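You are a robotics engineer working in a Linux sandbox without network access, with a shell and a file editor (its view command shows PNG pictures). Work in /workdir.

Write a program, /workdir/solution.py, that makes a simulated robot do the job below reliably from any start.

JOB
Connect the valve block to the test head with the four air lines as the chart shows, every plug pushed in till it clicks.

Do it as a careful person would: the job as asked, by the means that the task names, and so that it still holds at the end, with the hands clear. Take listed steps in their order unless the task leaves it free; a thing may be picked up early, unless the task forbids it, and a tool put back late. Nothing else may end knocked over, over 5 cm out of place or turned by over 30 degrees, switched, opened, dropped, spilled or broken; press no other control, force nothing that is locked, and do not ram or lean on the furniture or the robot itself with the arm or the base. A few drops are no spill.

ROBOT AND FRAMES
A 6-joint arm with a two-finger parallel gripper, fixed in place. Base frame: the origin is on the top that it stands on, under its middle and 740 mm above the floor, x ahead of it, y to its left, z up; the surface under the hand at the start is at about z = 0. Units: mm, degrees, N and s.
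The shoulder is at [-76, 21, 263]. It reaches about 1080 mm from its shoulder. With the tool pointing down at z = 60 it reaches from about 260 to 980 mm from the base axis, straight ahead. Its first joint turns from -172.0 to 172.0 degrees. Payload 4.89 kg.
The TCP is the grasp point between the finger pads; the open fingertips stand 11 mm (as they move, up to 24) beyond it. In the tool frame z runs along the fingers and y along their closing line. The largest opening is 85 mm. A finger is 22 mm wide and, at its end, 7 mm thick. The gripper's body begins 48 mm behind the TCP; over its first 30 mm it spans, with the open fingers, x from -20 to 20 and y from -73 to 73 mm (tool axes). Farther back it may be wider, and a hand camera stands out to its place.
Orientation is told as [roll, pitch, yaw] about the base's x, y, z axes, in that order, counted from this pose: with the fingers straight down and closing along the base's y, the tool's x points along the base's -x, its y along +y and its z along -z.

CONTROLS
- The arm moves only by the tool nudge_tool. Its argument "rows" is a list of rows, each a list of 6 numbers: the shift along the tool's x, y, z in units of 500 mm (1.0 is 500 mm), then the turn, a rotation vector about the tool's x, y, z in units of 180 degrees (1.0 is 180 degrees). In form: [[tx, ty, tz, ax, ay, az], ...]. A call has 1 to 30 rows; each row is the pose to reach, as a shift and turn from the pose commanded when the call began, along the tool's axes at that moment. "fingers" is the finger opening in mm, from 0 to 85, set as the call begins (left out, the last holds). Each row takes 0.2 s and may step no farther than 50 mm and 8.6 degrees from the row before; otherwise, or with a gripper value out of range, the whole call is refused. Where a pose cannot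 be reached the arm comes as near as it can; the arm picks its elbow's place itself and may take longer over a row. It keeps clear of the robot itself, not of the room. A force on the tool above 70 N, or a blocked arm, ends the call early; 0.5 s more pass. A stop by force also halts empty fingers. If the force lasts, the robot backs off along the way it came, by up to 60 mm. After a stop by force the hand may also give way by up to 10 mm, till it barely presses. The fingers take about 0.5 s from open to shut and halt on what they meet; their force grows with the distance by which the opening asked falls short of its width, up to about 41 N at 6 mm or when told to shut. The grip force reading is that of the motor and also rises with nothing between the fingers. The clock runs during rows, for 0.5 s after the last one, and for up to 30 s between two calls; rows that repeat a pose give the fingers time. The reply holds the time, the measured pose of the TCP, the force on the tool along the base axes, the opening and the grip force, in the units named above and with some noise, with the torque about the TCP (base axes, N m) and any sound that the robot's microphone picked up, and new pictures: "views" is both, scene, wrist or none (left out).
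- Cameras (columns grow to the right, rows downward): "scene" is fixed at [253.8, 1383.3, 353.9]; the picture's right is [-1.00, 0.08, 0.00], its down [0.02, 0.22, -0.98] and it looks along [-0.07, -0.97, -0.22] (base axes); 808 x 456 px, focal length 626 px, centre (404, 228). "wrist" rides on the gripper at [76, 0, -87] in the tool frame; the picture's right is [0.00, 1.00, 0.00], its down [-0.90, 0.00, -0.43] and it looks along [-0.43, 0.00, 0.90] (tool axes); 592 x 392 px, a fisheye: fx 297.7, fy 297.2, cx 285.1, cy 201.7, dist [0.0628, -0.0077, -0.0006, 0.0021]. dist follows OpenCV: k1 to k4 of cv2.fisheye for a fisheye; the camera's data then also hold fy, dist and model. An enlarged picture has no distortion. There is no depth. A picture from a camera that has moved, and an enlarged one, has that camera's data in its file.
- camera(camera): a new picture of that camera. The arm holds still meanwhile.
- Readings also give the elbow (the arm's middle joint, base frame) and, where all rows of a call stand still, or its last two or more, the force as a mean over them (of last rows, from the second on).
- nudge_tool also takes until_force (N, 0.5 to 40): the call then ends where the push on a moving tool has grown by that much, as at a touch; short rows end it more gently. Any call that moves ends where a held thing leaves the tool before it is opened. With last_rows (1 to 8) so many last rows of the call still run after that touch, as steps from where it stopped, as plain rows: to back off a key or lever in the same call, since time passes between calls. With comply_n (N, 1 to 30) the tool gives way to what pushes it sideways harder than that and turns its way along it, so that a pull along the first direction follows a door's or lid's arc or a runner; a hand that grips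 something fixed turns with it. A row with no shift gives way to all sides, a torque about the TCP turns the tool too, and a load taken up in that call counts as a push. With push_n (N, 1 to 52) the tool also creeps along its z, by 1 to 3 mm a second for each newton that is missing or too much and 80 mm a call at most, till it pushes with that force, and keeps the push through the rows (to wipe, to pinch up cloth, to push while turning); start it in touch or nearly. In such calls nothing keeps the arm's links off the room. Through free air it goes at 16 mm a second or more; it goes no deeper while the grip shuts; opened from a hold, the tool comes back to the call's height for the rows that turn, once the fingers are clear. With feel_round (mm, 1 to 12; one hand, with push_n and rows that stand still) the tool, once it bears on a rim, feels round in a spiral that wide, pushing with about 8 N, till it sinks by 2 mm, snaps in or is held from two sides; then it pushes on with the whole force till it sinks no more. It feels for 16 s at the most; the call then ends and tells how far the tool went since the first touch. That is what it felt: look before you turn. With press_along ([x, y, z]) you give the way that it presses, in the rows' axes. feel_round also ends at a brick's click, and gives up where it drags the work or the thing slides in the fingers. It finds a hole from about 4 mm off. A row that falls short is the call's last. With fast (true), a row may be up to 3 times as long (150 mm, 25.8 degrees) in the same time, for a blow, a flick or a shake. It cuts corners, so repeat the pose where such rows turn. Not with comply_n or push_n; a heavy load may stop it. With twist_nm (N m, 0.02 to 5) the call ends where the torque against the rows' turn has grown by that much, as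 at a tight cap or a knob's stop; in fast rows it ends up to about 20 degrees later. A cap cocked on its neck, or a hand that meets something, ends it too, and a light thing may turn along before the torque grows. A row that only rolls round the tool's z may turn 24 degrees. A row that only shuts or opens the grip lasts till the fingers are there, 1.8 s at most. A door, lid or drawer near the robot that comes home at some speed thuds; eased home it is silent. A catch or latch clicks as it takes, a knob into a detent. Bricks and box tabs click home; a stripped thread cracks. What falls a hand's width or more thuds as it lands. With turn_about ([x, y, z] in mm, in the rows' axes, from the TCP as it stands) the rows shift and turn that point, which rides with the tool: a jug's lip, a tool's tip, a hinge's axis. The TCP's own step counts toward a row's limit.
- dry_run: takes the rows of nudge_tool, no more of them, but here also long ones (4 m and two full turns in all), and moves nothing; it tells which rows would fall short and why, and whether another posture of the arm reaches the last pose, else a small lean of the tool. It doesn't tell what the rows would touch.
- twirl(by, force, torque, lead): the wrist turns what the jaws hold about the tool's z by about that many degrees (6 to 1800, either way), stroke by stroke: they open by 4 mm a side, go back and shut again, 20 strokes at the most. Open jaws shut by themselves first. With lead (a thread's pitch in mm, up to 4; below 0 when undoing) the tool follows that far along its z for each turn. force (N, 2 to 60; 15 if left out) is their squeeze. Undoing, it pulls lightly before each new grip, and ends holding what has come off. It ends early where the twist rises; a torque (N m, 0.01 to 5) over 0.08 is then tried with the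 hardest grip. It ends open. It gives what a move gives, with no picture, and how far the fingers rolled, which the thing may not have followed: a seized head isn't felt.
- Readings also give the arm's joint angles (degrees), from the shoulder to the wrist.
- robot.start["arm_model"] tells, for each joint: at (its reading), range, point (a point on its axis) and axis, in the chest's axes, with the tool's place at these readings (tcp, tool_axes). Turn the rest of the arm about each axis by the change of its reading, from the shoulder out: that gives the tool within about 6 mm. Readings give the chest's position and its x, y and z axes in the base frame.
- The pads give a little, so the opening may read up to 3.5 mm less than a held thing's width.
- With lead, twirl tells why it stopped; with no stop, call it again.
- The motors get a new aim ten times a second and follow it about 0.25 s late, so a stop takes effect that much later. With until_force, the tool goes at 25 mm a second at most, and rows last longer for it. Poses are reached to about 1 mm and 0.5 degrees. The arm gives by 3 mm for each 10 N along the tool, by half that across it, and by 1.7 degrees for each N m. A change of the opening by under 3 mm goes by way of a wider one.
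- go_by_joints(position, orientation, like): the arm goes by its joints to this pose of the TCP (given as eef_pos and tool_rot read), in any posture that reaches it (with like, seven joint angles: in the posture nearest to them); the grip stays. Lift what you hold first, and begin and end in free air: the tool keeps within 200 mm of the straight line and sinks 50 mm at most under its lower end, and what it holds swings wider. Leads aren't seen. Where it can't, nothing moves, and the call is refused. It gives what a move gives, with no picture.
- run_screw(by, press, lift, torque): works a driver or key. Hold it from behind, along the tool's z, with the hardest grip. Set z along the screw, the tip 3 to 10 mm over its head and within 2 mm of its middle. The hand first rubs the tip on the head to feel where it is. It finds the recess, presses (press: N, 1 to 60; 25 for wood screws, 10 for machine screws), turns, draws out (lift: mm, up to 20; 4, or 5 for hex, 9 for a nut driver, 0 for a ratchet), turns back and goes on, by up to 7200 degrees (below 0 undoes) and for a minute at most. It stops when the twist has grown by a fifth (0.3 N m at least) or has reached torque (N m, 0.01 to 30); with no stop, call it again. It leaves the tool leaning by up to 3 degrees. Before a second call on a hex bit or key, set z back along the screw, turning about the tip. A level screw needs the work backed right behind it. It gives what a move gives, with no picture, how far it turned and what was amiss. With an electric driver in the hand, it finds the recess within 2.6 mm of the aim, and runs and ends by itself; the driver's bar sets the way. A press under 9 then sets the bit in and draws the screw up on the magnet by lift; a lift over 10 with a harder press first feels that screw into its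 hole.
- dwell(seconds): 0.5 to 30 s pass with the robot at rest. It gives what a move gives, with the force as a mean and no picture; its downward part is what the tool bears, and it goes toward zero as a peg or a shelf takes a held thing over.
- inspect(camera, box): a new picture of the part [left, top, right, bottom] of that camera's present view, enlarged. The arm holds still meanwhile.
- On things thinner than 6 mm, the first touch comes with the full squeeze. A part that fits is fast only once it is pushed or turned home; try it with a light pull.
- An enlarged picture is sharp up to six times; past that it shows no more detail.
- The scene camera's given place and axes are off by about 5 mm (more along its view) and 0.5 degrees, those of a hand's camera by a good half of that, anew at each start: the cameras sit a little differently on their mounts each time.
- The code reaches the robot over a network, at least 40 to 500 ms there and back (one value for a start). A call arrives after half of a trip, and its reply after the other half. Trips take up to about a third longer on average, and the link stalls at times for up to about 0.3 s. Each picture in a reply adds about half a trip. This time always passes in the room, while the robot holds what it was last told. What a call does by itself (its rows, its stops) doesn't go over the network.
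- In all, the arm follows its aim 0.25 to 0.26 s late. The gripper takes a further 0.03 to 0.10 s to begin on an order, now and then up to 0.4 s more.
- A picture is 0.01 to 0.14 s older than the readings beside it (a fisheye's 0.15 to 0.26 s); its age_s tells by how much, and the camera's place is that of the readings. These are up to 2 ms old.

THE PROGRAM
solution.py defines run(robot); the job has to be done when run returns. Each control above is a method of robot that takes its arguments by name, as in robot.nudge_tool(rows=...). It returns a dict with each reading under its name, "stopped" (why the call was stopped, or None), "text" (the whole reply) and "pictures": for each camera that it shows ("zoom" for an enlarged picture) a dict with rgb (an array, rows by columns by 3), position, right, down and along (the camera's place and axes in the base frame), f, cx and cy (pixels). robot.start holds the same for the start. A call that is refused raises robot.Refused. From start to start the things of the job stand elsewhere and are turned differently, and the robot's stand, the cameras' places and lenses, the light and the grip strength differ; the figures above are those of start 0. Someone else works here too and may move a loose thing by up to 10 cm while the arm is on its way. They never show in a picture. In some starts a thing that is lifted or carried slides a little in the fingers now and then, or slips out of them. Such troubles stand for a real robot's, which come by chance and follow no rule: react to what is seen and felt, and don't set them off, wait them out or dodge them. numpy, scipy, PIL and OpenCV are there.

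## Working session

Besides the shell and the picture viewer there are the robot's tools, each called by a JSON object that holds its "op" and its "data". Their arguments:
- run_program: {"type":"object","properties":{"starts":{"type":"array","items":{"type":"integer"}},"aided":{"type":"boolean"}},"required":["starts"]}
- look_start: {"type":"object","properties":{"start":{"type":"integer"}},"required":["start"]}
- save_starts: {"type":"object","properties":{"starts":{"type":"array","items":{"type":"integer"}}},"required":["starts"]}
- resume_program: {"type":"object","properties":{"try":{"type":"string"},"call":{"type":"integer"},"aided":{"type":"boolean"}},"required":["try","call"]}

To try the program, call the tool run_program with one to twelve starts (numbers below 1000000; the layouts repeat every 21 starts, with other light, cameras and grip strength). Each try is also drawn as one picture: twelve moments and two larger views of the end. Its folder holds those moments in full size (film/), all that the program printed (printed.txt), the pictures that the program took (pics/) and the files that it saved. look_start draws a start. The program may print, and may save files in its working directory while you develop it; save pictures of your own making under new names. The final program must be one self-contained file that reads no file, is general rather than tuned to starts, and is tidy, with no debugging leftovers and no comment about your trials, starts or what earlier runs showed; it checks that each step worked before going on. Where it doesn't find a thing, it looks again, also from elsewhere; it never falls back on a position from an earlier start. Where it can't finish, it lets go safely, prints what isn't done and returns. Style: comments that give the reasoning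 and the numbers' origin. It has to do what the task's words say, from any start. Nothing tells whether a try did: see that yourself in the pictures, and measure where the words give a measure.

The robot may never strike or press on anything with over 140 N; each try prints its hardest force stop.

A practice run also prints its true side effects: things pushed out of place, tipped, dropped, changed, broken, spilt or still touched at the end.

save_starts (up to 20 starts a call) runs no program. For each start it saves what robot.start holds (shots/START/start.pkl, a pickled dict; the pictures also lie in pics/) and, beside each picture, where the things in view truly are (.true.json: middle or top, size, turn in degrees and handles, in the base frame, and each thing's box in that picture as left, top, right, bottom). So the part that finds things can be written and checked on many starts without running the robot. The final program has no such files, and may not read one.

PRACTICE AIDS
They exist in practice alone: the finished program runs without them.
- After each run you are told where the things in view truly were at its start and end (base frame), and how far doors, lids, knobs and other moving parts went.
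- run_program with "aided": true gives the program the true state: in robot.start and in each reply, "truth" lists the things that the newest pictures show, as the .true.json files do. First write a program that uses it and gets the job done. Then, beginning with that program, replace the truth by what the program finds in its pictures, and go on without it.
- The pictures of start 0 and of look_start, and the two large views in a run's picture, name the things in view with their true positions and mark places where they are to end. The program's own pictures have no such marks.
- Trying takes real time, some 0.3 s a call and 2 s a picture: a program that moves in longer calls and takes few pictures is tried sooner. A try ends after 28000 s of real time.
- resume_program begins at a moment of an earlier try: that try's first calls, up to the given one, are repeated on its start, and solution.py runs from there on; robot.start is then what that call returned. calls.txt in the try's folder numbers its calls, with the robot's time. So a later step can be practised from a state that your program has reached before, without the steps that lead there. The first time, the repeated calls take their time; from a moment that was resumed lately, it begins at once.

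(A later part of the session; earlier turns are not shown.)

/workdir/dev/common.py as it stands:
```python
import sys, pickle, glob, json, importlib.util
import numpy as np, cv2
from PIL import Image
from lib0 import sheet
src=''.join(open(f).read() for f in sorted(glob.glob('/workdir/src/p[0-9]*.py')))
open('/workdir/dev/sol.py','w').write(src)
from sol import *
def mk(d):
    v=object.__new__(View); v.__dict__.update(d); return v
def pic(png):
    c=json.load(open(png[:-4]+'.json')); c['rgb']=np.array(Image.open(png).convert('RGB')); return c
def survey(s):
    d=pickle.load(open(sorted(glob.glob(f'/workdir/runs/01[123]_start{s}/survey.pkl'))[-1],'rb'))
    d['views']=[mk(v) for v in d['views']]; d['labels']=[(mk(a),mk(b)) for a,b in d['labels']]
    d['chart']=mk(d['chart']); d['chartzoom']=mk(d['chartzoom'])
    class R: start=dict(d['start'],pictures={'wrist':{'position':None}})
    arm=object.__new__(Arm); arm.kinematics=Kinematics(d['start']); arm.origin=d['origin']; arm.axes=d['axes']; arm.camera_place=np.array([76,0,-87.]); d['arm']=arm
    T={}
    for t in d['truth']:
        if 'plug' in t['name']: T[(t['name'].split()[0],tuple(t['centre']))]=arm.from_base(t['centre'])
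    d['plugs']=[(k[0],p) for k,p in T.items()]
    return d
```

```bash
cd /workdir; cat dev/s2.py; echo ------; cat dev/s1.py; echo -----; cat dev/q1.py; echo -----; cat dev/show.py; echo ----; cat dev/x_t2.py; ls dev runs
```

```text
from s1 import *
def rod2(course, held, shifts, spins, tied, rel, ell=110, mf=10000, pw=2.5, free=14):
    """shifts (steps,moves) complex, spins (steps,moves)"""
    n, moves = 15, shifts.shape[1]
    at = np.linspace(0, len(course) - 1, n)
    start = np.interp(at, np.arange(len(course)), course[:, 0] + 1j * course[:, 1])
    lengths, pivot = np.abs(np.diff(start)), course[held, 0] + 1j * course[held, 1]
    pinned = np.argsort(np.abs(at - held))[:2]
    x = np.tile([start[0].real, start[0].imag, *np.unwrap(np.angle(np.diff(start)))], (moves, 1))
    bend = np.diff(np.eye(n + 1)[2:], axis=0); L=LINE_LENGTH/(n-1)
    stiffness = ell ** 3 / L ** 2 * bend.T @ bend
    friction = np.array([pw] + [1] * (n - 2) + [pw])
    points, slid = np.tile(start, (moves, 1)), np.full((moves, n), 8.0); bent=np.full((moves,n-2),0.05); low=points.imag.min(1)
    for t in (*range(len(shifts)), *([None,None] if rel else [])):
        aims, fixed = points.copy(), np.zeros(n, bool); x0=x.copy()
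        fixed[-2:] = tied
        if t is not None:
            fixed[pinned] = True
            aims[:, pinned] = (pivot + shifts[t])[:, None] + np.outer(np.exp(1j * np.radians(spins[t])), start[pinned] - pivot)
        rubbing = friction * np.where((t is not None) & (np.abs(at - held) < free), 0.02, 1)
        for _ in range(3):
            links = lengths * np.exp(1j * x[:, 2:])
            slopes = np.concatenate([np.broadcast_to([1, 1j], (moves, n, 2)), 1j * links[:, None] * np.tri(n, n - 1, -1)], 2)
            weighed = slopes.conj().swapaxes(1, 2) * np.where(fixed, 30.0, rubbing / slid)[:, None]
            J=(bend.T*(mf/L/bent)[:,None])@bend
            x += np.linalg.solve((weighed @ slopes).real + stiffness+J, (weighed @ (aims - points)[..., None]).real - stiffness @ x[..., None]-J@(x-x0)[...,None])[..., 0]
            points = np.cumsum(np.column_stack([x[:, :2] @ (1, 1j), lengths * np.exp(1j * x[:, 2:])]), 1)
            slid = np.maximum(np.abs(points - aims), 0.7); bent=np.maximum(np.abs((x-x0)@bend.T),0.01)
        low=np.minimum(low,points.imag.min(1))
    return np.stack([points.real, points.imag], -1),low
def path(shift,spin,rel,late=1,early=1):
    t=np.linspace(0,1,8)[1:]; s=shift[0]+1j*shift[1]
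    if rel: return (t*s)[:,None],(t*spin)[:,None]
    return np.append(t*s.real+1j*(s.imag-42)*(1-(1-t)**early),[s-20j,s])[:,None],np.append(t**late*spin,[spin,spin])[:,None]
def pred(e,**kw): return rod2(e['course'],e['k'],*path(e['shift'],e['spin'],e['rel']),e['tied'],e['rel'],**kw)[0][0]
def err(e,**kw):
    a=e['after'][np.linspace(0,55,15).round().astype(int),:2]; return norm(pred(e,**kw)-a).mean()
if __name__=='__main__':
    E=events(['021_start11','021_start12','021_start14','021_start4']); res=[]
    for ell,mf,pw,free in itertools.product((80,100,120,150),(6000,12000,24000),(1.5,2.5,5),(11,16)):
        v=np.array([err(e,ell=ell,mf=mf,pw=pw,free=free) for e in E]); res.append((np.minimum(v,60).mean().round(1),np.median(v).round(1),ell,mf,pw,free))
    for r in sorted(res)[:6]: print(*r)
    L=pickle.load(open('dev/lines.pkl','rb')); W={'red': (3, 5), 'green': (2, 7), 'yellow': (1, 4), 'blue': (0, 6)}
    for s in range(21):
        out=[]
        for c,l in sorted(L[s].items(),key=lambda cl:cl[1].points[:,1].mean())[:2]:
            if len(l.plugs)<2: continue
            ps=sorted(l.plugs,key=lambda p:p.middle[0]); o=f"{c[0]} {l.points[:,1].min():.0f}"
            for port,P,Q in ((W[c][0],ps[0],ps[1]),(W[c][1],ps[1],ps[0])):
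                course=l.course(P.middle,Q.middle); sh=at_depth(port,HOME).middle-course[0]; sp=wrap(90-heading_of(P.axis))
                r=[rod2(course,0,*path(sh,sp,False,*v),False,False) for v in ((1,1),(2.5,2.5))]
                o+=f" {'VH'[port>3]}:{r[0][1][0]:.0f}/{r[1][1][0]:.0f}({r[0][0][0,-1,0]:.0f},{r[0][0][0,-1,1]:.0f})"
            out.append(o)
        print(s,' | '.join(out))
------
from common import *
def mkline(c,d):
    l=object.__new__(Line); l.colour=c; l.points=d[0]; l.plugs=[Plug(m,a) for m,a in d[1]]; return l
def events(runs):
    out=[]
    for run in runs:
        log=pickle.load(open(f'runs/{run}/log.pkl','rb')); W=log[0]['wiring']
        idx=[i for i,e in enumerate(log) if e['kind']=='survey']
        for a,b in zip(idx,idx[1:]):
            ev=[e for e in log[a+1:b] if (e['kind']=='connect' and e.get('result')) or e['kind']=='tow']
            if not ev: continue
            e=ev[-1]; c=e['colour']; L0=mkline(c,log[a]['lines'][c]); L1=mkline(c,log[b]['lines'][c])
            if len(L1.plugs)<2 or len(L0.plugs)<2: continue
            course=e['course']; tied=any(p in log[a]['seated'] for p in W[c])
            if e['kind']=='connect':
                P=min(L0.plugs,key=lambda p:norm(p.middle-course[0])); h=heading_of(P.axis); port=e['port']
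                spin=wrap(90-h) if not tied else 90-(h%360 if port<4 else h)
                shift=(at_depth(port,HOME).middle-course[0])*(1,1,0); k=0; rel=False; first=course[0]+shift
            else:
                k=int(norm(course-e['at']).argmin()); shift=e['shift']; spin=e['spin']; rel=True; first=e['after'][0]
            ps=sorted(L1.plugs,key=lambda p:norm(p.middle-first)-norm(p.middle-course[-1]))
            after=L1.course(ps[0].middle,ps[1].middle)
            if rel and norm(after-course).max()<12: continue
            out.append(dict(name=f"{run[9:]} {log[a]['t']:.0f}",course=course,k=k,shift=shift,spin=spin,tied=tied,rel=rel,after=after,others={c2:d[0] for c2,d in log[a]['lines'].items() if c2!=c}))
    return out
def rod(course, held, shifts, spins, tied, rel, ell=80, mf=0, pw=2.5, free=11, steps=8):
    n, moves = 15, len(shifts)
    at = np.linspace(0, len(course) - 1, n)
    start = np.interp(at, np.arange(len(course)), course[:, 0] + 1j * course[:, 1])
    lengths, pivot = np.abs(np.diff(start)), course[held, 0] + 1j * course[held, 1]
    pinned = np.argsort(np.abs(at - held))[:2]
    x = np.tile([start[0].real, start[0].imag, *np.unwrap(np.angle(np.diff(start)))], (moves, 1))
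    bend = np.diff(np.eye(n + 1)[2:], axis=0); L=LINE_LENGTH/(n-1)
    stiffness = ell ** 3 / L ** 2 * bend.T @ bend
    friction = np.array([pw] + [1] * (n - 2) + [pw])
    points, slid = np.tile(start, (moves, 1)), np.full((moves, n), 8.0); bent=np.full((moves,n-2),0.05)
    for t in (*np.linspace(0, 1, steps)[1:], *([None,None] if rel else [1])):
        aims, fixed = points.copy(), np.zeros(n, bool); x0=x.copy()
        fixed[-2:] = tied
        if t is not None:
            fixed[pinned] = True
            aims[:, pinned] = (pivot + t * (shifts @ (1, 1j, 0)))[:, None] + np.outer(np.exp(1j * np.radians(t * spins)), start[pinned] - pivot)
        rubbing = friction * np.where((t is not None) & (np.abs(at - held) < free), 0.02, 1)
        for _ in range(3):
            links = lengths * np.exp(1j * x[:, 2:])
            slopes = np.concatenate([np.broadcast_to([1, 1j], (moves, n, 2)), 1j * links[:, None] * np.tri(n, n - 1, -1)], 2)
            weighed = slopes.conj().swapaxes(1, 2) * np.where(fixed, 30.0, rubbing / slid)[:, None]
            J=(bend.T*(mf/L/bent)[:,None])@bend
            x += np.linalg.solve((weighed @ slopes).real + stiffness+J, (weighed @ (aims - points)[..., None]).real - stiffness @ x[..., None]-J@(x-x0)[...,None])[..., 0]
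            points = np.cumsum(np.column_stack([x[:, :2] @ (1, 1j), lengths * np.exp(1j * x[:, 2:])]), 1)
            slid = np.maximum(np.abs(points - aims), 0.7); bent=np.maximum(np.abs((x-x0)@bend.T),0.01)
    return np.stack([points.real, points.imag], -1)
def pred(e,**kw): return rod(e['course'],e['k'],e['shift'][None],np.array([e['spin']]),e['tied'],e['rel'],**kw)[0]
def err(e,**kw):
    a=e['after'][np.linspace(0,55,15).round().astype(int),:2]; return norm(pred(e,**kw)-a).mean()
if __name__=='__main__':
    E=events(sys.argv[1:]); print(len(E))
    res=[]
    for ell,mf,pw,free in itertools.product((40,60,80,100,130),(0,3000,10000,30000),(1.5,2.5,5),(11,16)):
        v=np.array([err(e,ell=ell,mf=mf,pw=pw,free=free) for e in E]); res.append((np.minimum(v,60).mean().round(1),np.median(v).round(1),ell,mf,pw,free))
    for r in sorted(res)[:10]: print(*r)
    print([r for r in res if r[2:]==(80,0,2.5,11)])
    _,_,ell,mf,pw,free=sorted(res)[0]
    def top(p): return (int((p[0]+280)*.3),int((60-p[1])*.3))
    ims=[]
    for e in E:
        im=np.full((115,250,3),255,np.uint8); im[-1]=0; im[:,-1]=0; cv2.line(im,top((-430,-258)),top((700,-258)),(0,0,0))
        for pts,col in ((e['course'],(170,170,170)),(e['after'],(0,140,0)),(pred(e,ell=ell,mf=mf,pw=pw,free=free),(255,0,255))): cv2.polylines(im,[np.array([top(a) for a in pts])],False,col,1)
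        cv2.putText(im,e['name']+(' T' if e['rel'] else ''),(3,12),0,.4,(0,0,0)); ims.append(im)
    sheet(ims,'dev/a.png',6)
-----
from m2 import *
import sol
L=pickle.load(open('dev/lines.pkl','rb'))
def top(p): return (int((p[0]+440)*.44),int((130-p[1])*.44))
def base(room,lines):
    im=np.full((200,500,3),255,np.uint8); arm=room.arm
    for b in BLOCKS[[0,1]]: cv2.rectangle(im,top((b[0],b[2],0)),top((b[1],b[3],0)),(150,150,150))
    cv2.line(im,top((-430,-258)),top((700,-258)),(0,0,0)); cv2.line(im,top((-430,-258)),top((-430,130)),(0,0,0))
    j=arm.from_base(arm.kinematics.shoulder); cv2.circle(im,top(j),3,(0,0,0),-1); cv2.circle(im,top(j),int(260*.44),(220,220,220))
    for c,l in lines.items():
        for p in l.points: cv2.circle(im,top(p),0,RGB[c],-1)
        for p in l.plugs: cv2.line(im,top(p.middle-13*p.axis),top(p.middle+13*p.axis),RGB[c],4); cv2.line(im,top(p.middle),top(p.middle+26*p.axis),(0,0,0),1)
    im[-1]=0; im[:,-1]=0
    return im
def draw_tow(im,tow,c):
    cv2.arrowedLine(im,top(tow.thing.middle),top(tow.thing.middle+tow.shift),(0,0,0),1)
    cv2.polylines(im,[np.array([top(a) for a in tow.after])],False,(255,0,255),1); cv2.circle(im,top(tow.after[0]),4,RGB[c],1)
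def mkjob(s):
    d=survey(s); arm=d['arm']; room=Room(arm); room.chart=(C[s][0],C[s][1],CHART_BOX); room.margin=15
    job=object.__new__(Job); job.arm=arm; job.room=room; job.seated=set(); job.wiring={'red': (3, 5), 'green': (2, 7), 'yellow': (1, 4), 'blue': (0, 6)}
    job.efforts=[0]*8; job.misses=[0]*8; job.lines={}
    job.planner=Planner(room); job.note_lines(L[s].values()); return job
if __name__=='__main__':
  ims=[]
  for s in (map(int,sys.argv[1:]) if len(sys.argv)>1 else range(21)):
    t=time.time(); job=mkjob(s); t0=time.time()-t; t=time.time(); T=job.tasks(); t1=time.time()-t; t=time.time(); out=[]; im=base(job.room,job.lines)
    first=True
    for task in T[:4]:
        pk=job.rough_pick(task); c=task.line.colour
        out.append(f"{c[0]}{task.port}:"+('-' if pk is None else f"{hand_angles(pk.grip[1])[1]:.0f}/{pk.room:.1f}"))
        if pk is None and first:
            first=False
            r=next(job.planner.tows(task,0,np.zeros),None)
            if r:
                tow,pick=r; out.append(f'[{tow.shift.round()[:2]} {tow.spin} s{tow.score:.0f} {tow.sure}]'); draw_tow(im,tow,c)
            else: out.append('[NO TOW]')
    cv2.putText(im,str(s),(5,20),0,.7,(0,0,0)); ims.append(im)
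    print(s,' '.join(out),'| t',round(t0,1),round(t1,1),round(time.time()-t,1), '|', ' '.join(','.join(f"{hand_angles(g[1])[1]:.0f}"+(f"r{r}" if r else '') for g,r in G) for G in job.planner.grips[3:]))
  sheet(ims,'dev/a.png',3)
-----
import sys,pickle,numpy as np,cv2
from lib0 import sheet
RGB=dict(red=(230,0,0),yellow=(200,170,0),green=(0,150,0),blue=(0,60,255))
def top(p): return (int((p[0]+380)*.38),int((100-p[1])*.38))
ims=[]
for f in sys.argv[1:]:
    log=pickle.load(open(f'runs/{f}/log.pkl','rb')); im=None
    for e in log:
        if e['kind']=='survey':
            im=np.full((165,375,3),255,np.uint8); ims.append(im); im[-1]=0; im[:,-1]=0
            for a,b in ((-22,142),(208,375)): cv2.rectangle(im,top((a,0)),top((b,58)),(150,150,150))
            cv2.line(im,top((-430,-258)),top((700,-258)),(0,0,0))
            for c,(pts,plugs) in e['lines'].items():
                for p in pts: cv2.circle(im,top(p),0,RGB[c],-1)
                for m,a in plugs: cv2.line(im,top(m-13*a),top(m+13*a),RGB[c],3); cv2.line(im,top(m),top(m+26*a),(0,0,0),1)
            cv2.putText(im,f"{f.split('start')[1]} t{e['t']:.0f}",(3,14),0,.45,(0,0,0))
        elif e['kind']=='connect' and e.get('result') is not None:
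            cv2.circle(im,top(e['course'][0]),10,(0,0,0) if e['result'] else (255,0,255),1)
        elif e['kind']=='tow':
            cv2.arrowedLine(im,top(e['at']),top(e['at']+e['shift']),(0,0,0),1)
            cv2.polylines(im,[np.array([top(a) for a in e['after']])],False,(255,0,255),1); cv2.circle(im,top(e['after'][0]),4,RGB[e['colour']],1)
    while len(ims)%4: ims.append(np.full((165,375,3),230,np.uint8))
sheet(ims,'dev/a.png',4)
----


def resumed(robot, origin, heading, err):
    arm = object.__new__(Arm)
    arm.robot, arm.heard = robot, []
    arm.origin, arm.axes, arm.camera_error = np.array(origin, float), turn(Z, heading), np.array(err, float)
    arm.take(robot.start)
    return arm


def run(robot):
    arm = resumed(robot, [575.3, 235.4, 0], -179.95, [2.46, -2.93, -1.15, -0.17, 0.03, 0.1])
    def say(w):
        arm.go(hold=2, views="wrist")
        T = min([t for t in arm.reply["truth"] if t["name"] == "blue air plug"], key=lambda t: norm(arm.from_base(t["centre"]) - arm.p))
        print(w, arm.p.round(1), hand_angles(arm.R).round(1), arm.gap, "plug", arm.from_base(T["centre"]).round(1), "in tool", ((arm.from_base(T["centre"]) - arm.p) @ arm.R).round(1), {k: v for k, v in T.items() if k not in ("name", "centre", "box")})
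    say("at pick")
    arm.go(fingers=0, hold=2)
    say("shut")
    p, R = arm.pose
    for h in (10, 30, 68):
        arm.go(p + h * Z, step=20)
        say(f"up {h}")
    g = hold(True, 30)
    end = holding(at_depth(6, -30, 35), g)
    for t in (0.5, 1):
        arm.follow([(p + 68 * Z + (end[0] - p - 68 * Z) * t, R @ turn(turn_between(R, end[1]), t))], step=20)
        say(f"over {t}")
    arm.go(*holding(at_depth(6, -22), g), step=20)
    say("lined")
    print("expected in tool", ((-g[0] + 2.5 * X) @ g[1]).round(1))
dev:
a.png
b.png
base0.py
charts.pkl
close.pkl
close2.pkl
common.py
dry_rows.pkl
inhand.pkl
lib0.py
lines.pkl
m1.py
m2.py
m3.py
m4.py
m5.py
m6.py
m7.py
m8.py
m9.py
n1.py
n2.py
n3.py
n4.py
n5.py
n6.py
n7.py
q1.py
q2.py
q3.py
r1.py
r2.py
r3.py
r4.py
r5.py
s1.py
s2.py
scenes0.png
scenes1.png
scenes2.png
scenes3.png
sh.py
show.py
sol.py
x_c2.py
x_collect.py
x_t1.py
x_t2.py
x_v1.py
x_v2.py

runs:
003_start3
004_start3
005_start3
006_start3
007_start0
007_start1
007_start10
007_start2
007_start3
007_start4
007_start5
007_start6
007_start7
007_start8
007_start9
008_start0
008_start3
009_start0
009_start1
009_start14
009_start3
010_start3
011_start0
011_start1
011_start17
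011_start7
012_start10
012_start11
012_start2
012_start3
012_start4
012_start5
012_start6
012_start8
012_start9
013_start12
013_start13
013_start14
013_start15
013_start16
013_start18
013_start19
013_start20
014_start10
014_start12
014_start2
014_start20
015_start12
016_start12
017_start12
018_start12
019_start12
020_start12
021_start11
021_start12
021_start14
021_start4
023_start11
024_start11
024_start12
024_start14
024_start16
```

```bash
cd /workdir; cat dev/common.py dev/m2.py; cat dev/sol.py | head -5; time python dev/q1.py
```

```text
import sys, pickle, glob, json, importlib.util
import numpy as np, cv2
from PIL import Image
from lib0 import sheet
src=''.join(open(f).read() for f in sorted(glob.glob('/workdir/src/p[0-9]*.py')))
open('/workdir/dev/sol.py','w').write(src)
from sol import *
def mk(d):
    v=object.__new__(View); v.__dict__.update(d); return v
def pic(png):
    c=json.load(open(png[:-4]+'.json')); c['rgb']=np.array(Image.open(png).convert('RGB')); return c
def survey(s):
    d=pickle.load(open(sorted(glob.glob(f'/workdir/runs/01[123]_start{s}/survey.pkl'))[-1],'rb'))
    d['views']=[mk(v) for v in d['views']]; d['labels']=[(mk(a),mk(b)) for a,b in d['labels']]
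    d['chart']=mk(d['chart']); d['chartzoom']=mk(d['chartzoom'])
    class R: start=dict(d['start'],pictures={'wrist':{'position':None}})
    arm=object.__new__(Arm); arm.kinematics=Kinematics(d['start']); arm.origin=d['origin']; arm.axes=d['axes']; arm.camera_place=np.array([76,0,-87.]); d['arm']=arm
    T={}
    for t in d['truth']:
        if 'plug' in t['name']: T[(t['name'].split()[0],tuple(t['centre']))]=arm.from_base(t['centre'])
    d['plugs']=[(k[0],p) for k,p in T.items()]
    return d
from common import *
import time
C=pickle.load(open('dev/charts.pkl','rb'))
def setup(s):
    d=survey(s); arm=d['arm']; room=Room(arm); room.chart=(C[s][0],C[s][1],CHART_BOX)
    S=[]
    for v in d['views']:
        R=v.axes.T@np.array([[0,1,0],[-.903,0,-.43],[-.43,0,.903]]); p=v.pos-R@(np.array([76,0,-87.])+d['err'][:3]@np.array([[0,1,0],[-.903,0,-.43],[-.43,0,.903]]))
        S.append(Sight(v,room,(p,R),85))
    return d,room,S
RGB=dict(red=(230,0,0),yellow=(200,170,0),green=(0,150,0),blue=(0,60,255))
def canvas():
    im=np.full((420,740,3),255,np.uint8)
    for b in BLOCKS:
        cv2.rectangle(im,top((b[0],b[2],0)),top((b[1],b[3],0)),(190,190,190))
    return im
def top(p): return (int((p[0]+420)*.68),int((170-p[1])*.68))
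def side(p): return (int((p[0]+420)*.68),int(410-p[2]*.68))
if __name__=='__main__':
  ims=[]
  for s in map(int,sys.argv[1:]):
    t=time.time(); d,room,S=setup(s); t1=time.time(); im=canvas()
    for c in COLOURS:
        P=cloud(S,c,room)
        for p in P:
            cv2.circle(im,top(p),1 if p[3]>5 else 0,RGB[c] if p[4]>0 else (255,0,255),-1); cv2.circle(im,side(p),0,RGB[c],-1)
    for c,p in d['plugs']: cv2.circle(im,top(p),10,(0,0,0))
    cv2.putText(im,str(s),(5,20),0,.7,(0,0,0)); ims.append(im); print(round(t1-t,1),round(time.time()-t1,1))
  sheet(ims,'dev/a.png',2)
"""Connect a valve block to a test head with four air lines, as a chart shows.

The ports are found with the fixed camera and measured with the hand's camera,
the chart is read, and then one plug after the other is looked for, picked up,
measured in the fingers and pushed in till it clicks.  A plug that can't be
0 y4:-18/12.0 r5:-18/12.0 b6:- [[-169.  -62.] -60 s-34 False] g7:- | t 0.2 0.4 0.8 | 18,-18,30,-30 18r-12,30,-18r-12,-30 26,-18r-24,-30,38 26,-30,38,-42 26,-30,38,-42
1 y4:-18/3.6 b6:-30/5.7 g7:- [[-14. -79.] -60 s23 True] r5:- | t 0.2 0.3 1.0 | 18,-18,30,-30 18r-12,30,-18r-12,-30 26,-18r-24,-30,38 26,-30,38,-42 26,-30,38,-42
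2 r5:-18/1.7 b6:-30/12.0 y4:- [[117. -43.] 0 s24 True] g7:- | t 0.3 0.3 1.0 | 18,-18,30,-30 18r-12,30,-18r-12,-30 26,-18r-24,-30,38 26,-30,38,-42 26,-30,38,-42
3 b6:26/12.0 y4:- [[-250.    0.] 0 s14 True] r5:26/12.0 g7:- | t 0.2 0.3 0.6 | 18,-18,30,-30 18r-12,30,-18r-12,-30 26,-18r-24,-30,38 26,-30,38,-42 26r-12,42,-34r-12
4 b6:-30/5.5 r5:-18/2.1 y4:-18/12.0 g7:-42/12.0 | t 0.3 0.4 0.1 | 18,-18,30,-30 18r-12,30,-18r-12,-30 26,-18r-24,-30,38 26,-30,38,-42 26,-30,38,-42
5 y4:-18/12.0 r5:-18/4.7 b6:-30/12.0 g7:- [[42. 15.] 30 s32 True] | t 0.3 0.5 1.1 | 18,-18,30,-30 18r-12,30,-18r-12,-30 26,-18r-24,-30,38 26,-30,38,-42 26,-30,38,-42
6 y4:-18/12.0 b6:-30/12.0 r5:- [[ -22. -123.] 0 s28 True] g7:- | t 0.3 0.3 0.9 | 18,-18,30,-30 18r-12,30,-18r-12,-30 26,-18r-24,-30,38 26,-30,38,-42 26,-30,38,-42
7 y4:-18/12.0 r5:-18/4.5 b6:-30/7.6 g7:- [[ 61. -51.] -30 s29 True] | t 0.3 0.3 0.9 | 18,-18,30,-30 18r-12,30,-18r-12,-30 26,-18r-24,-30,38 26,-30,38,-42 26,-30,38,-42
8 y4:-18/12.0 r5:- [[-34. -29.] 0 s38 True] b6:-30/3.3 g7:- | t 0.3 0.3 1.0 | 18,-18,30,-30 18r-12,30,-18r-12,-30 26,-18r-24,-30,38 26,-30,38,-42 26,-30,38,-42
9 y4:-18/12.0 b6:- [[-192. -161.] -30 s-38 False] g7:- y1:18/12.0 | t 0.3 0.4 0.8 | 18,-18,30,-30 18r-12,30,-18r-12,-30 26,-18r-24,-30,38 26,-30,38,-42 26,-30,38,-42
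10 r5:- [[-14.  79.] 0 s36 True] y4:-18/12.0 b6:-30/4.0 g7:-30/2.1 | t 0.3 0.4 1.1 | 18,-18,30,-30 18r-12,30,-18r-12,-30 26,-18r-24,-30,38 26,-30,38,-42 26,-30,38,-42
11 y4:-18/12.0 r5:-18/5.7 b6:-30/9.8 g7:- [[ 61. -51.] 0 s36 True] | t 0.2 0.3 1.2 | 18,-18,30,-30 18r-12,30,-18r-12,-30 26,-18r-24,-30,38 26,-30,38,-42 26,-30,38,-42
12 b6:-30/0.4 r5:-18/12.0 g7:-30/12.0 y4:- [[  63. -108.] 0 s32 True] | t 0.2 0.4 0.8 | 18,-18,30,-30 18r-12,30,-18r-12,-30 26,-18r-24,-30,38 26,-30,38,-42 26,-30,38,-42
13 y4:-18/12.0 b6:-30/3.6 r5:- [[40. 69.] 0 s34 True] g7:- | t 0.3 0.3 0.9 | 18,-18,30,-30 18r-12,30,-18r-12,-30 26,-18r-24,-30,38 26,-30,38,-42 26,-30,38,-42
14 y4:-18/12.0 r5:-18/10.8 b6:-30/12.0 g7:- [[-96. -80.] -30 s26 True] | t 0.2 0.3 1.0 | 18,-18,30,-30 18r-12,30,-18r-12,-30 26,-18r-24,-30,38 26,-30,38,-42 26,-30,38,-42
15 y4:-18/8.4 r5:-18/9.7 b6:- [[-192. -161.] -30 s-42 True] g7:- | t 0.3 0.3 0.5 | 18,-18,30,-30 18r-12,30,-18r-12,-30 26,-18r-24,-30,38 26,-30,38,-42 26,-30,38,-42
16 b6:-30/12.0 r5:- [[96. 80.] 0 s30 True] y4:-18/12.0 g7:- | t 0.3 0.4 1.0 | 18,-18,30,-30 18r-12,30,-18r-12,-30 26,-18r-24,-30,38 26,-30,38,-42 26,-30,38,-42
17 y4:- [[-40. -69.] -60 s-6 False] r5:-18/12.0 b6:-30/12.0 g7:- | t 0.3 0.3 1.3 | 18,-18,30,-30 18r-12,30,-18r-12,-30 26,-18r-24,-30,38 26,-30,38,-42 26,-30,38,-42
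18 r5:-18/12.0 b6:-30/12.0 y4:- [[-138. -116.] -60 s17 True] g7:- | t 0.2 0.3 1.0 | 18,-18,30,-30 18r-12,30,-18r-12,-30 26,-18r-24,-30,38 26,-30,38,-42 26,-30,38,-42
19 r5:-18/10.7 y4:-18/12.0 b6:- [[ 96. -80.] 0 s32 True] g7:- | t 0.3 0.3 0.9 | 18,-18,30,-30 18r-12,30,-18r-12,-30 26,-18r-24,-30,38 26,-30,38,-42 26,-30,38,-42
20 y4:-18/12.0 r5:-18/12.0 b6:- [[-235.  -86.] -60 s-6 True] y1:18/12.0 | t 0.3 0.3 1.0 | 18,-18,30,-30 18r-12,30,-18r-12,-30 26,-18r-24,-30,38 26,-30,38,-42 26,-30,38,-42
real	0m33.640s
user	0m31.853s
sys	0m0.512s
```

View /workdir/start0/pics/000_scene.png

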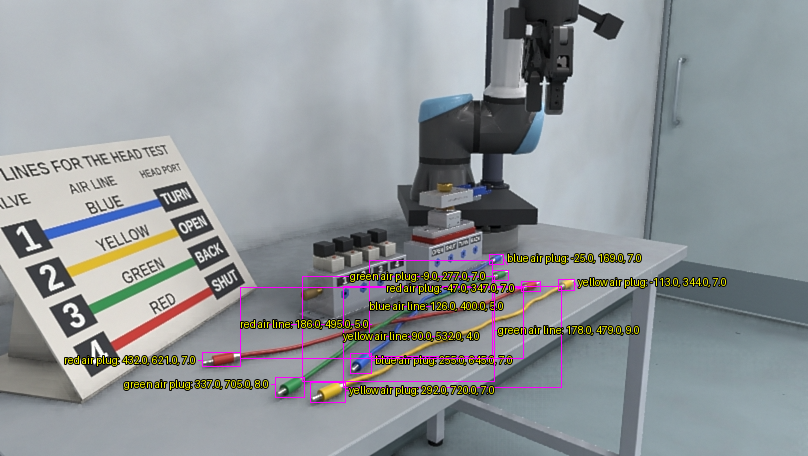

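View /workdir/dev/a.png

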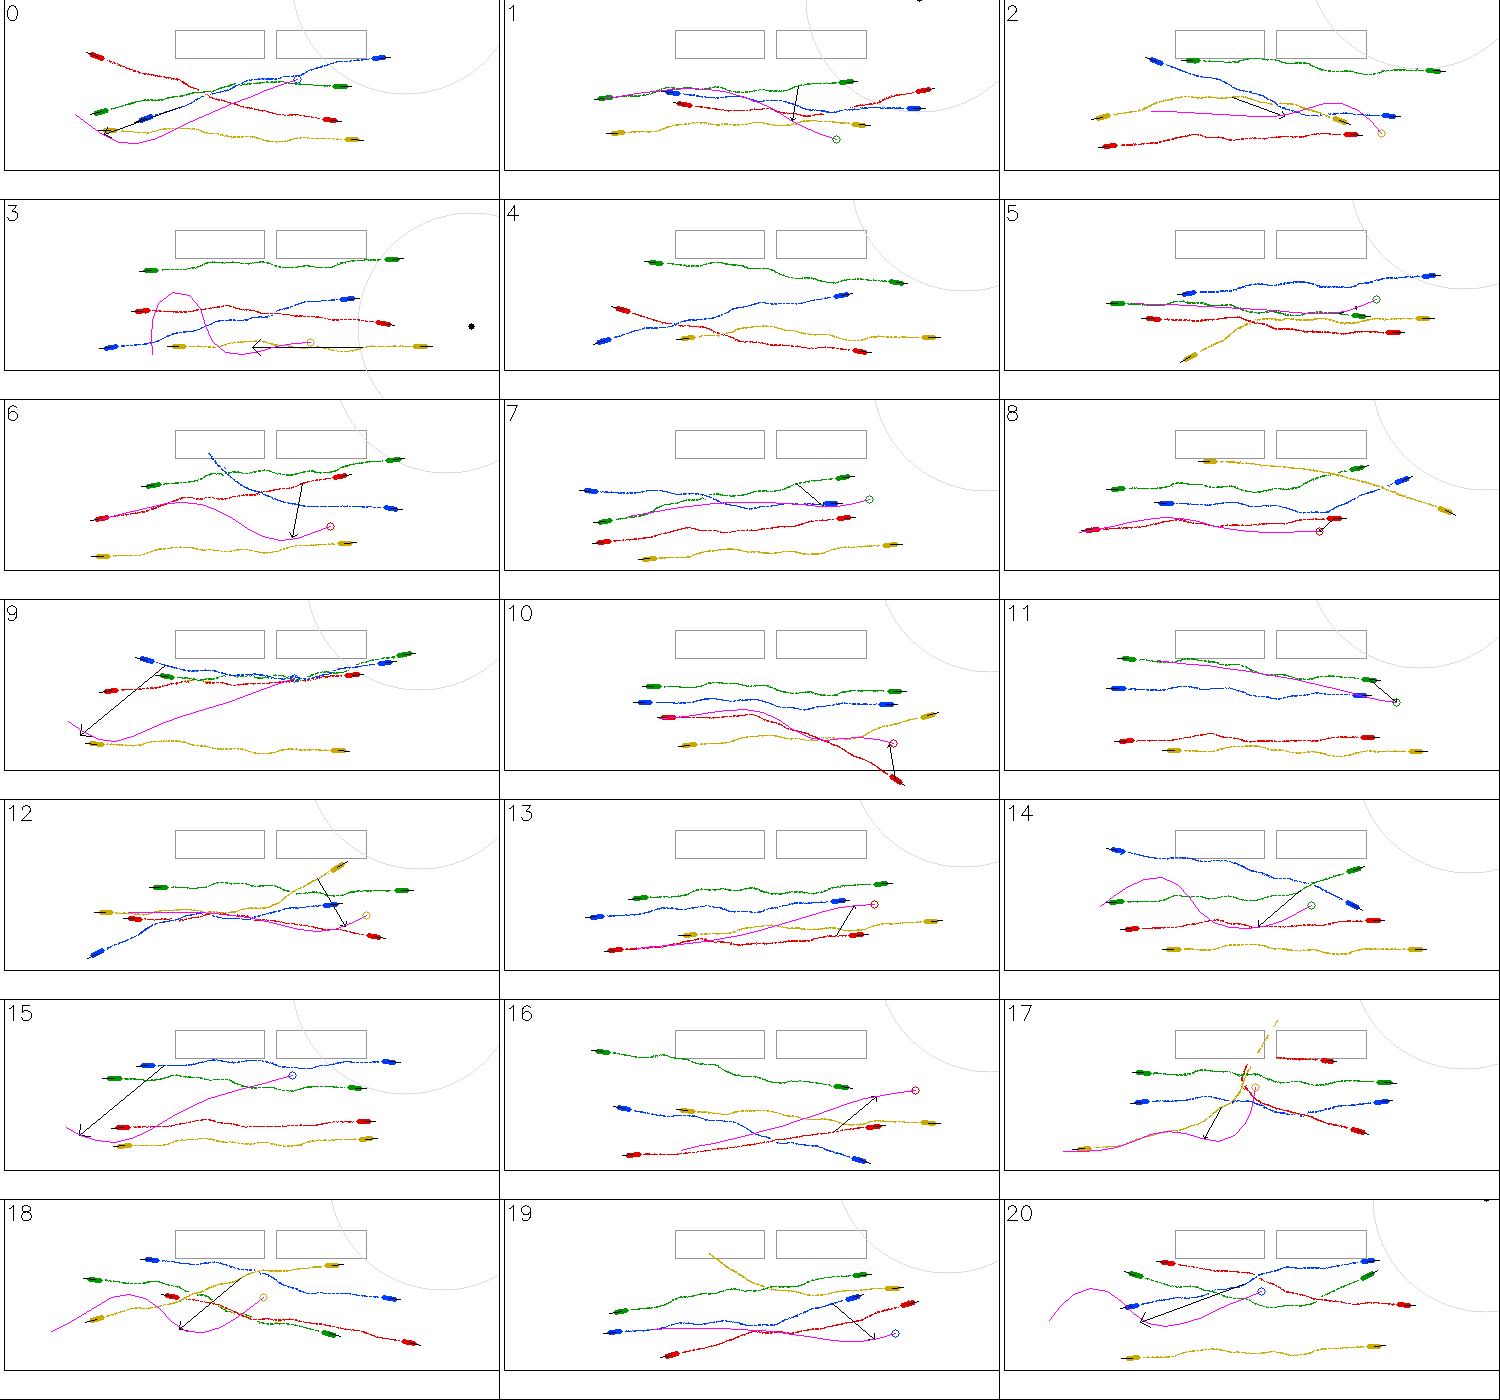

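```bash
cd /workdir; python dev/show.py 021_start14 021_start4 021_start11; cat runs/021_start14/printed.txt | cut -c1-220 | head -60
```

```text
bench [ 285. -625.    0.] 89.97 [ 1.59 -0.94  3.71 -0.21 -0.11 -0.2 ] {'r': (3, 5), 'g': (2, 7), 'y': (1, 4), 'b': (0, 6)}
     lean -18 room 12.0 slip [0.0, -0.0] [0.1 12.8 -0.6 F1 snap]
  t43 connect yellow 4 (505 -209 7) 0 -> True
     lean -18 room 12.0 slip [0.0, 0.0] [0.2 0.1 -0.7 F1] [1.1 12.9 -2.0 F10 snap]
  t96 connect red 5 (408 -145 7) 1 -> True
     lean -30 room 12.0 slip [1.5, 0.0] [-0.5 1.5 0.2 F1] [-0.1 1.9 -2.1 F2] [0.0 1.6 3.1 F1] [-0.1 2.8 -4.6 F3] [0.0 11.1 -3.3 F18] [-0.0 12.4 -2.9 F13] [-0.0 12.5 -2.9 F-0] [-0.0 11.4 -4.2 F-1] [-0.1 11.4 -4.1 F0] [-0.
  t151 connect blue 6 (361 -108 7) -28 -> True
     lean 18 room 12.0 slip [0.0, 0.0] [0.1 13.1 0.0 F13 snap]
  t229 connect green 2 (-173 -103 7) -179 -> True
     lean 18 room 2.0 slip [0.0, -0.0] [-0.2 12.7 0.1 F11 snap]
  t278 connect red 3 (-150 -164 7) 169 -> True
     lean 18 room 12.0 slip [0.0, -0.0] [0.2 12.9 -0.0 F11 snap]
  t326 connect yellow 1 (-140 -201 7) 158 -> True
     lean 18 room 12.0 slip [-0.0, 0.0] [0.1 13.1 -0.0 F9 snap]
  t373 connect blue 0 (-97 -17 7) 146 -> True
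     grip -> None 0 []
  t416 connect green 7 (475 -11 7) 41 -> None
     by (439 -42 4) w 7.0 shift (14 -79) 0 lift 35 score 34 True
  t427 tow green 7 (475 -11 7) seen -> True
     lean -30 room 12.0 slip [-0.0, 0.0] [-0.4 0.3 0.2 F1] [-0.5 0.6 -2.3 F3] [-1.2 0.1 3.3 F2] [0.0 7.0 -5.0 F0] [0.1 12.3 -3.0 F15 snap]
  t463 connect green 7 (505 -101 7) 29 -> True
all four lines are connected as the chart shows
```

View /workdir/dev/a.png

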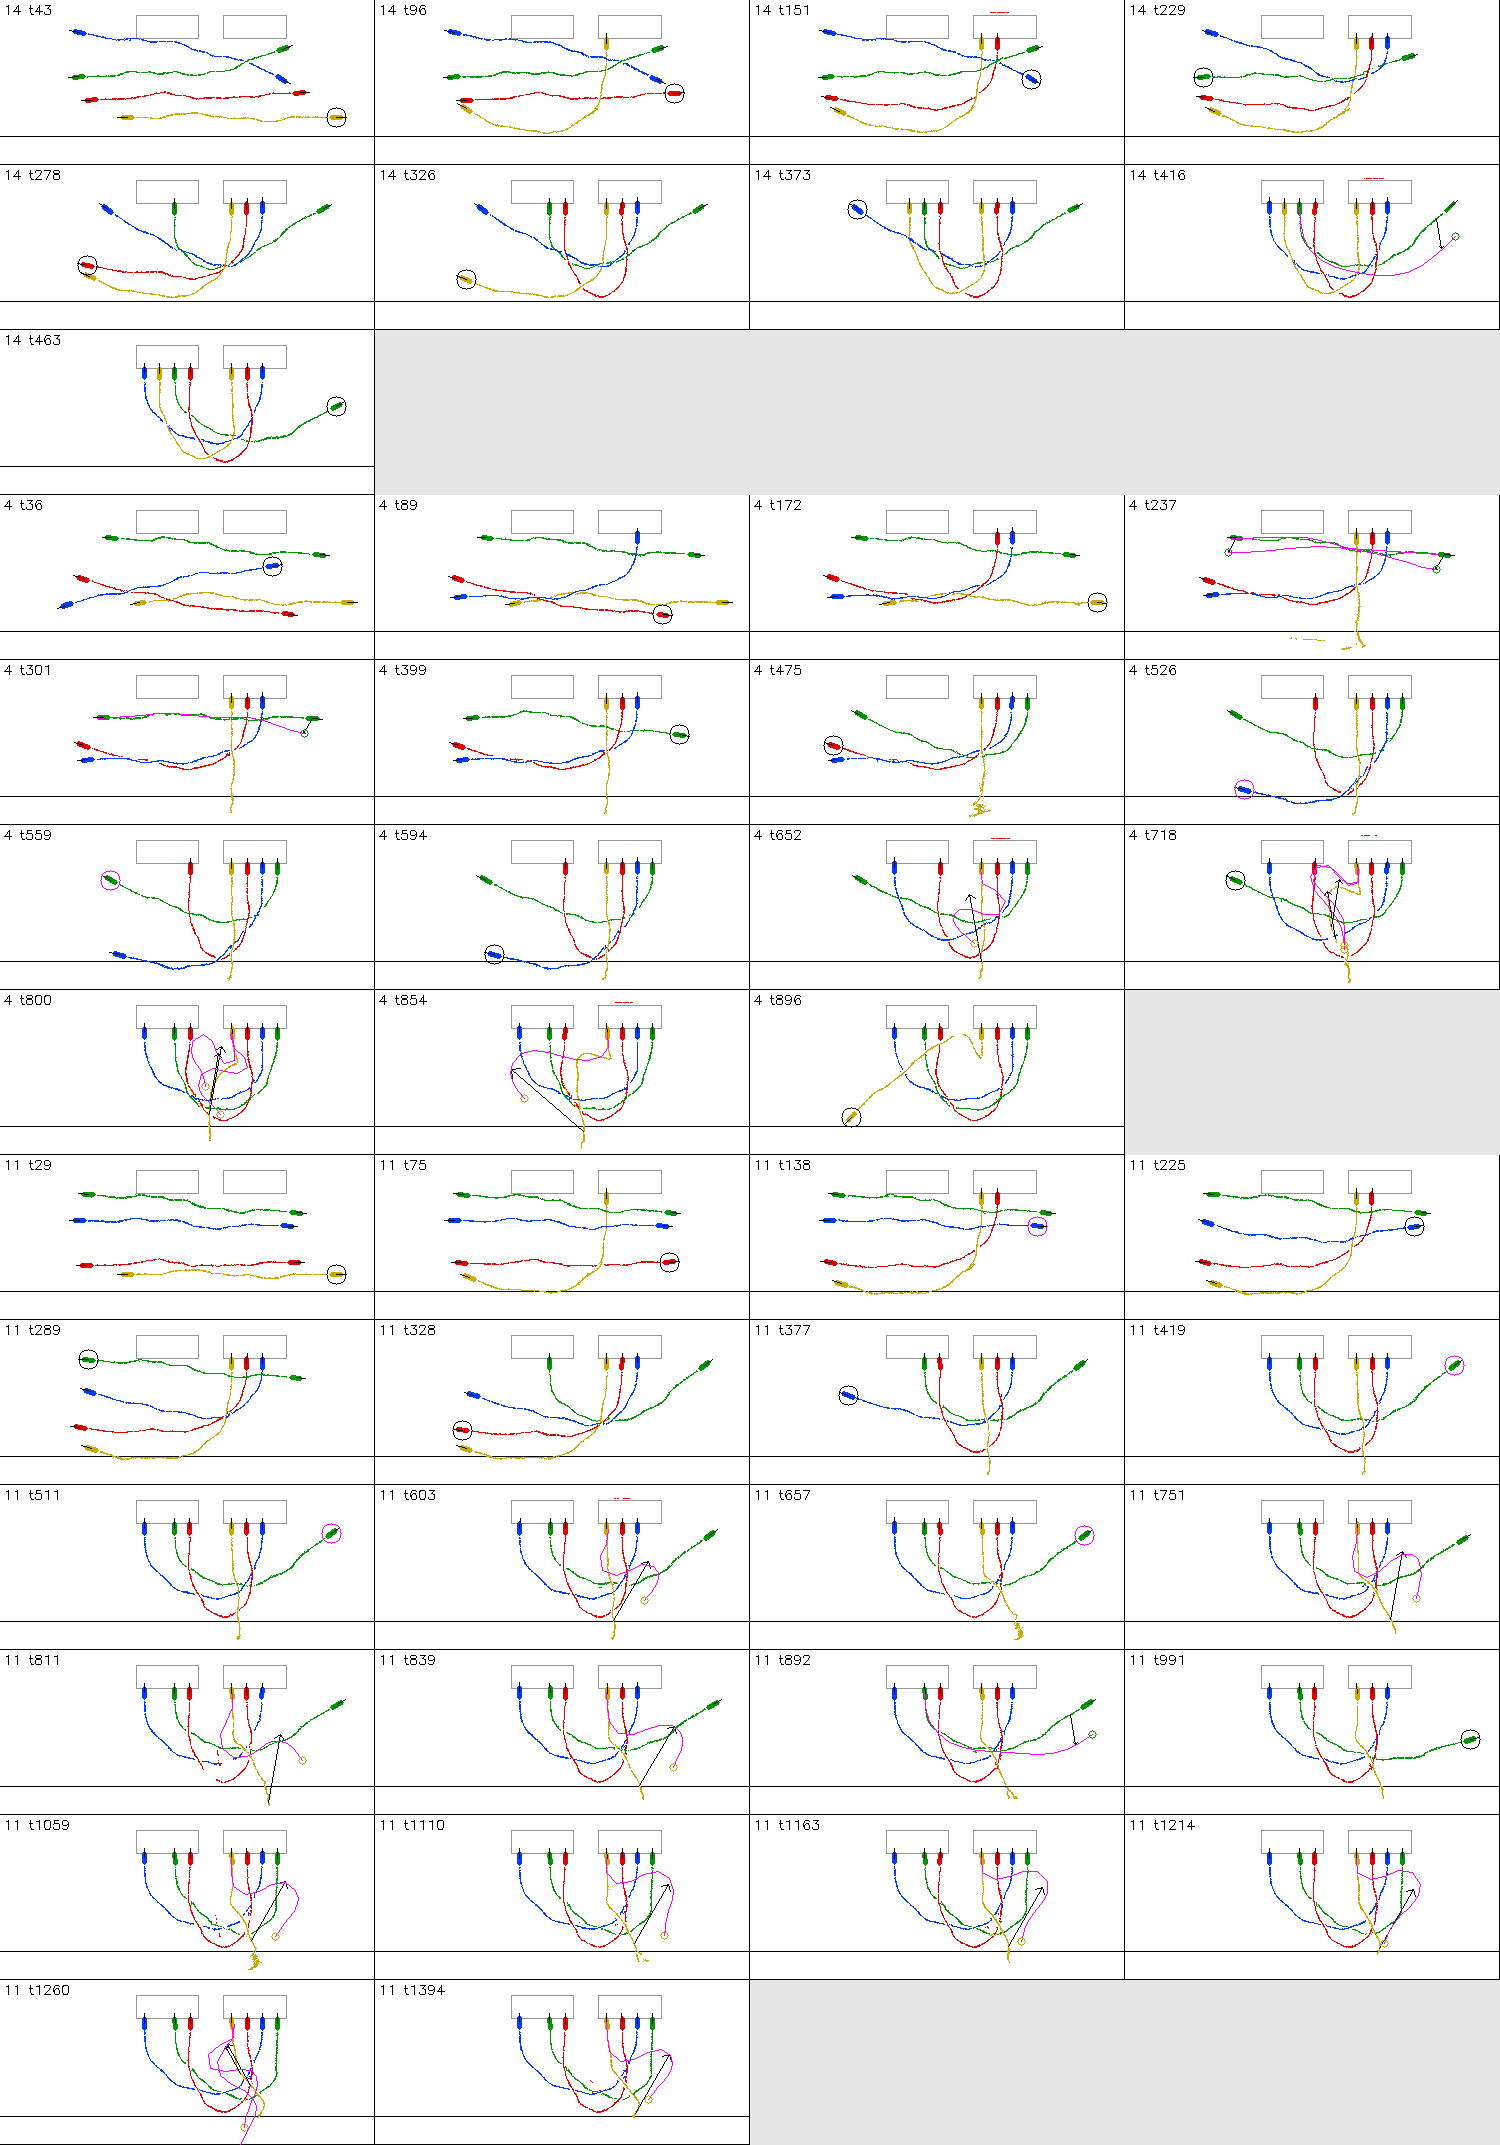

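```bash
cd /workdir; cp -r src bak/src_v3; grep -h -o "stop .*F (" runs/02*/printed.txt | sed 's/[0-9.]\+/N/g' | sort | uniq -c | sort -rn | head; grep -h "stop" runs/021_start4/printed.txt | head -20; sed -n 1,12p runs/021_start4/calls.txt; grep -i -m5 "left the\|slipped\|leaves" runs/*/calls.txt | head
```

```text
      4 stop stopped in row N: the force on the tool changed by as much a F (
      1 stop stopped in row N: the force on the tool passed its limit at F (
      1 stop stopped in row N: the force on the tool passed its limit at  F (
1 0.2 s inspect
2 0.9 s dry_run
3 4.8 s nudge_tool
4 5.2 s inspect
5 5.8 s dry_run
6 8.0 s nudge_tool
7 8.5 s dry_run
8 10.6 s nudge_tool
9 11.1 s inspect
10 11.6 s dry_run
11 13.6 s nudge_tool
12 14.0 s dry_run
```

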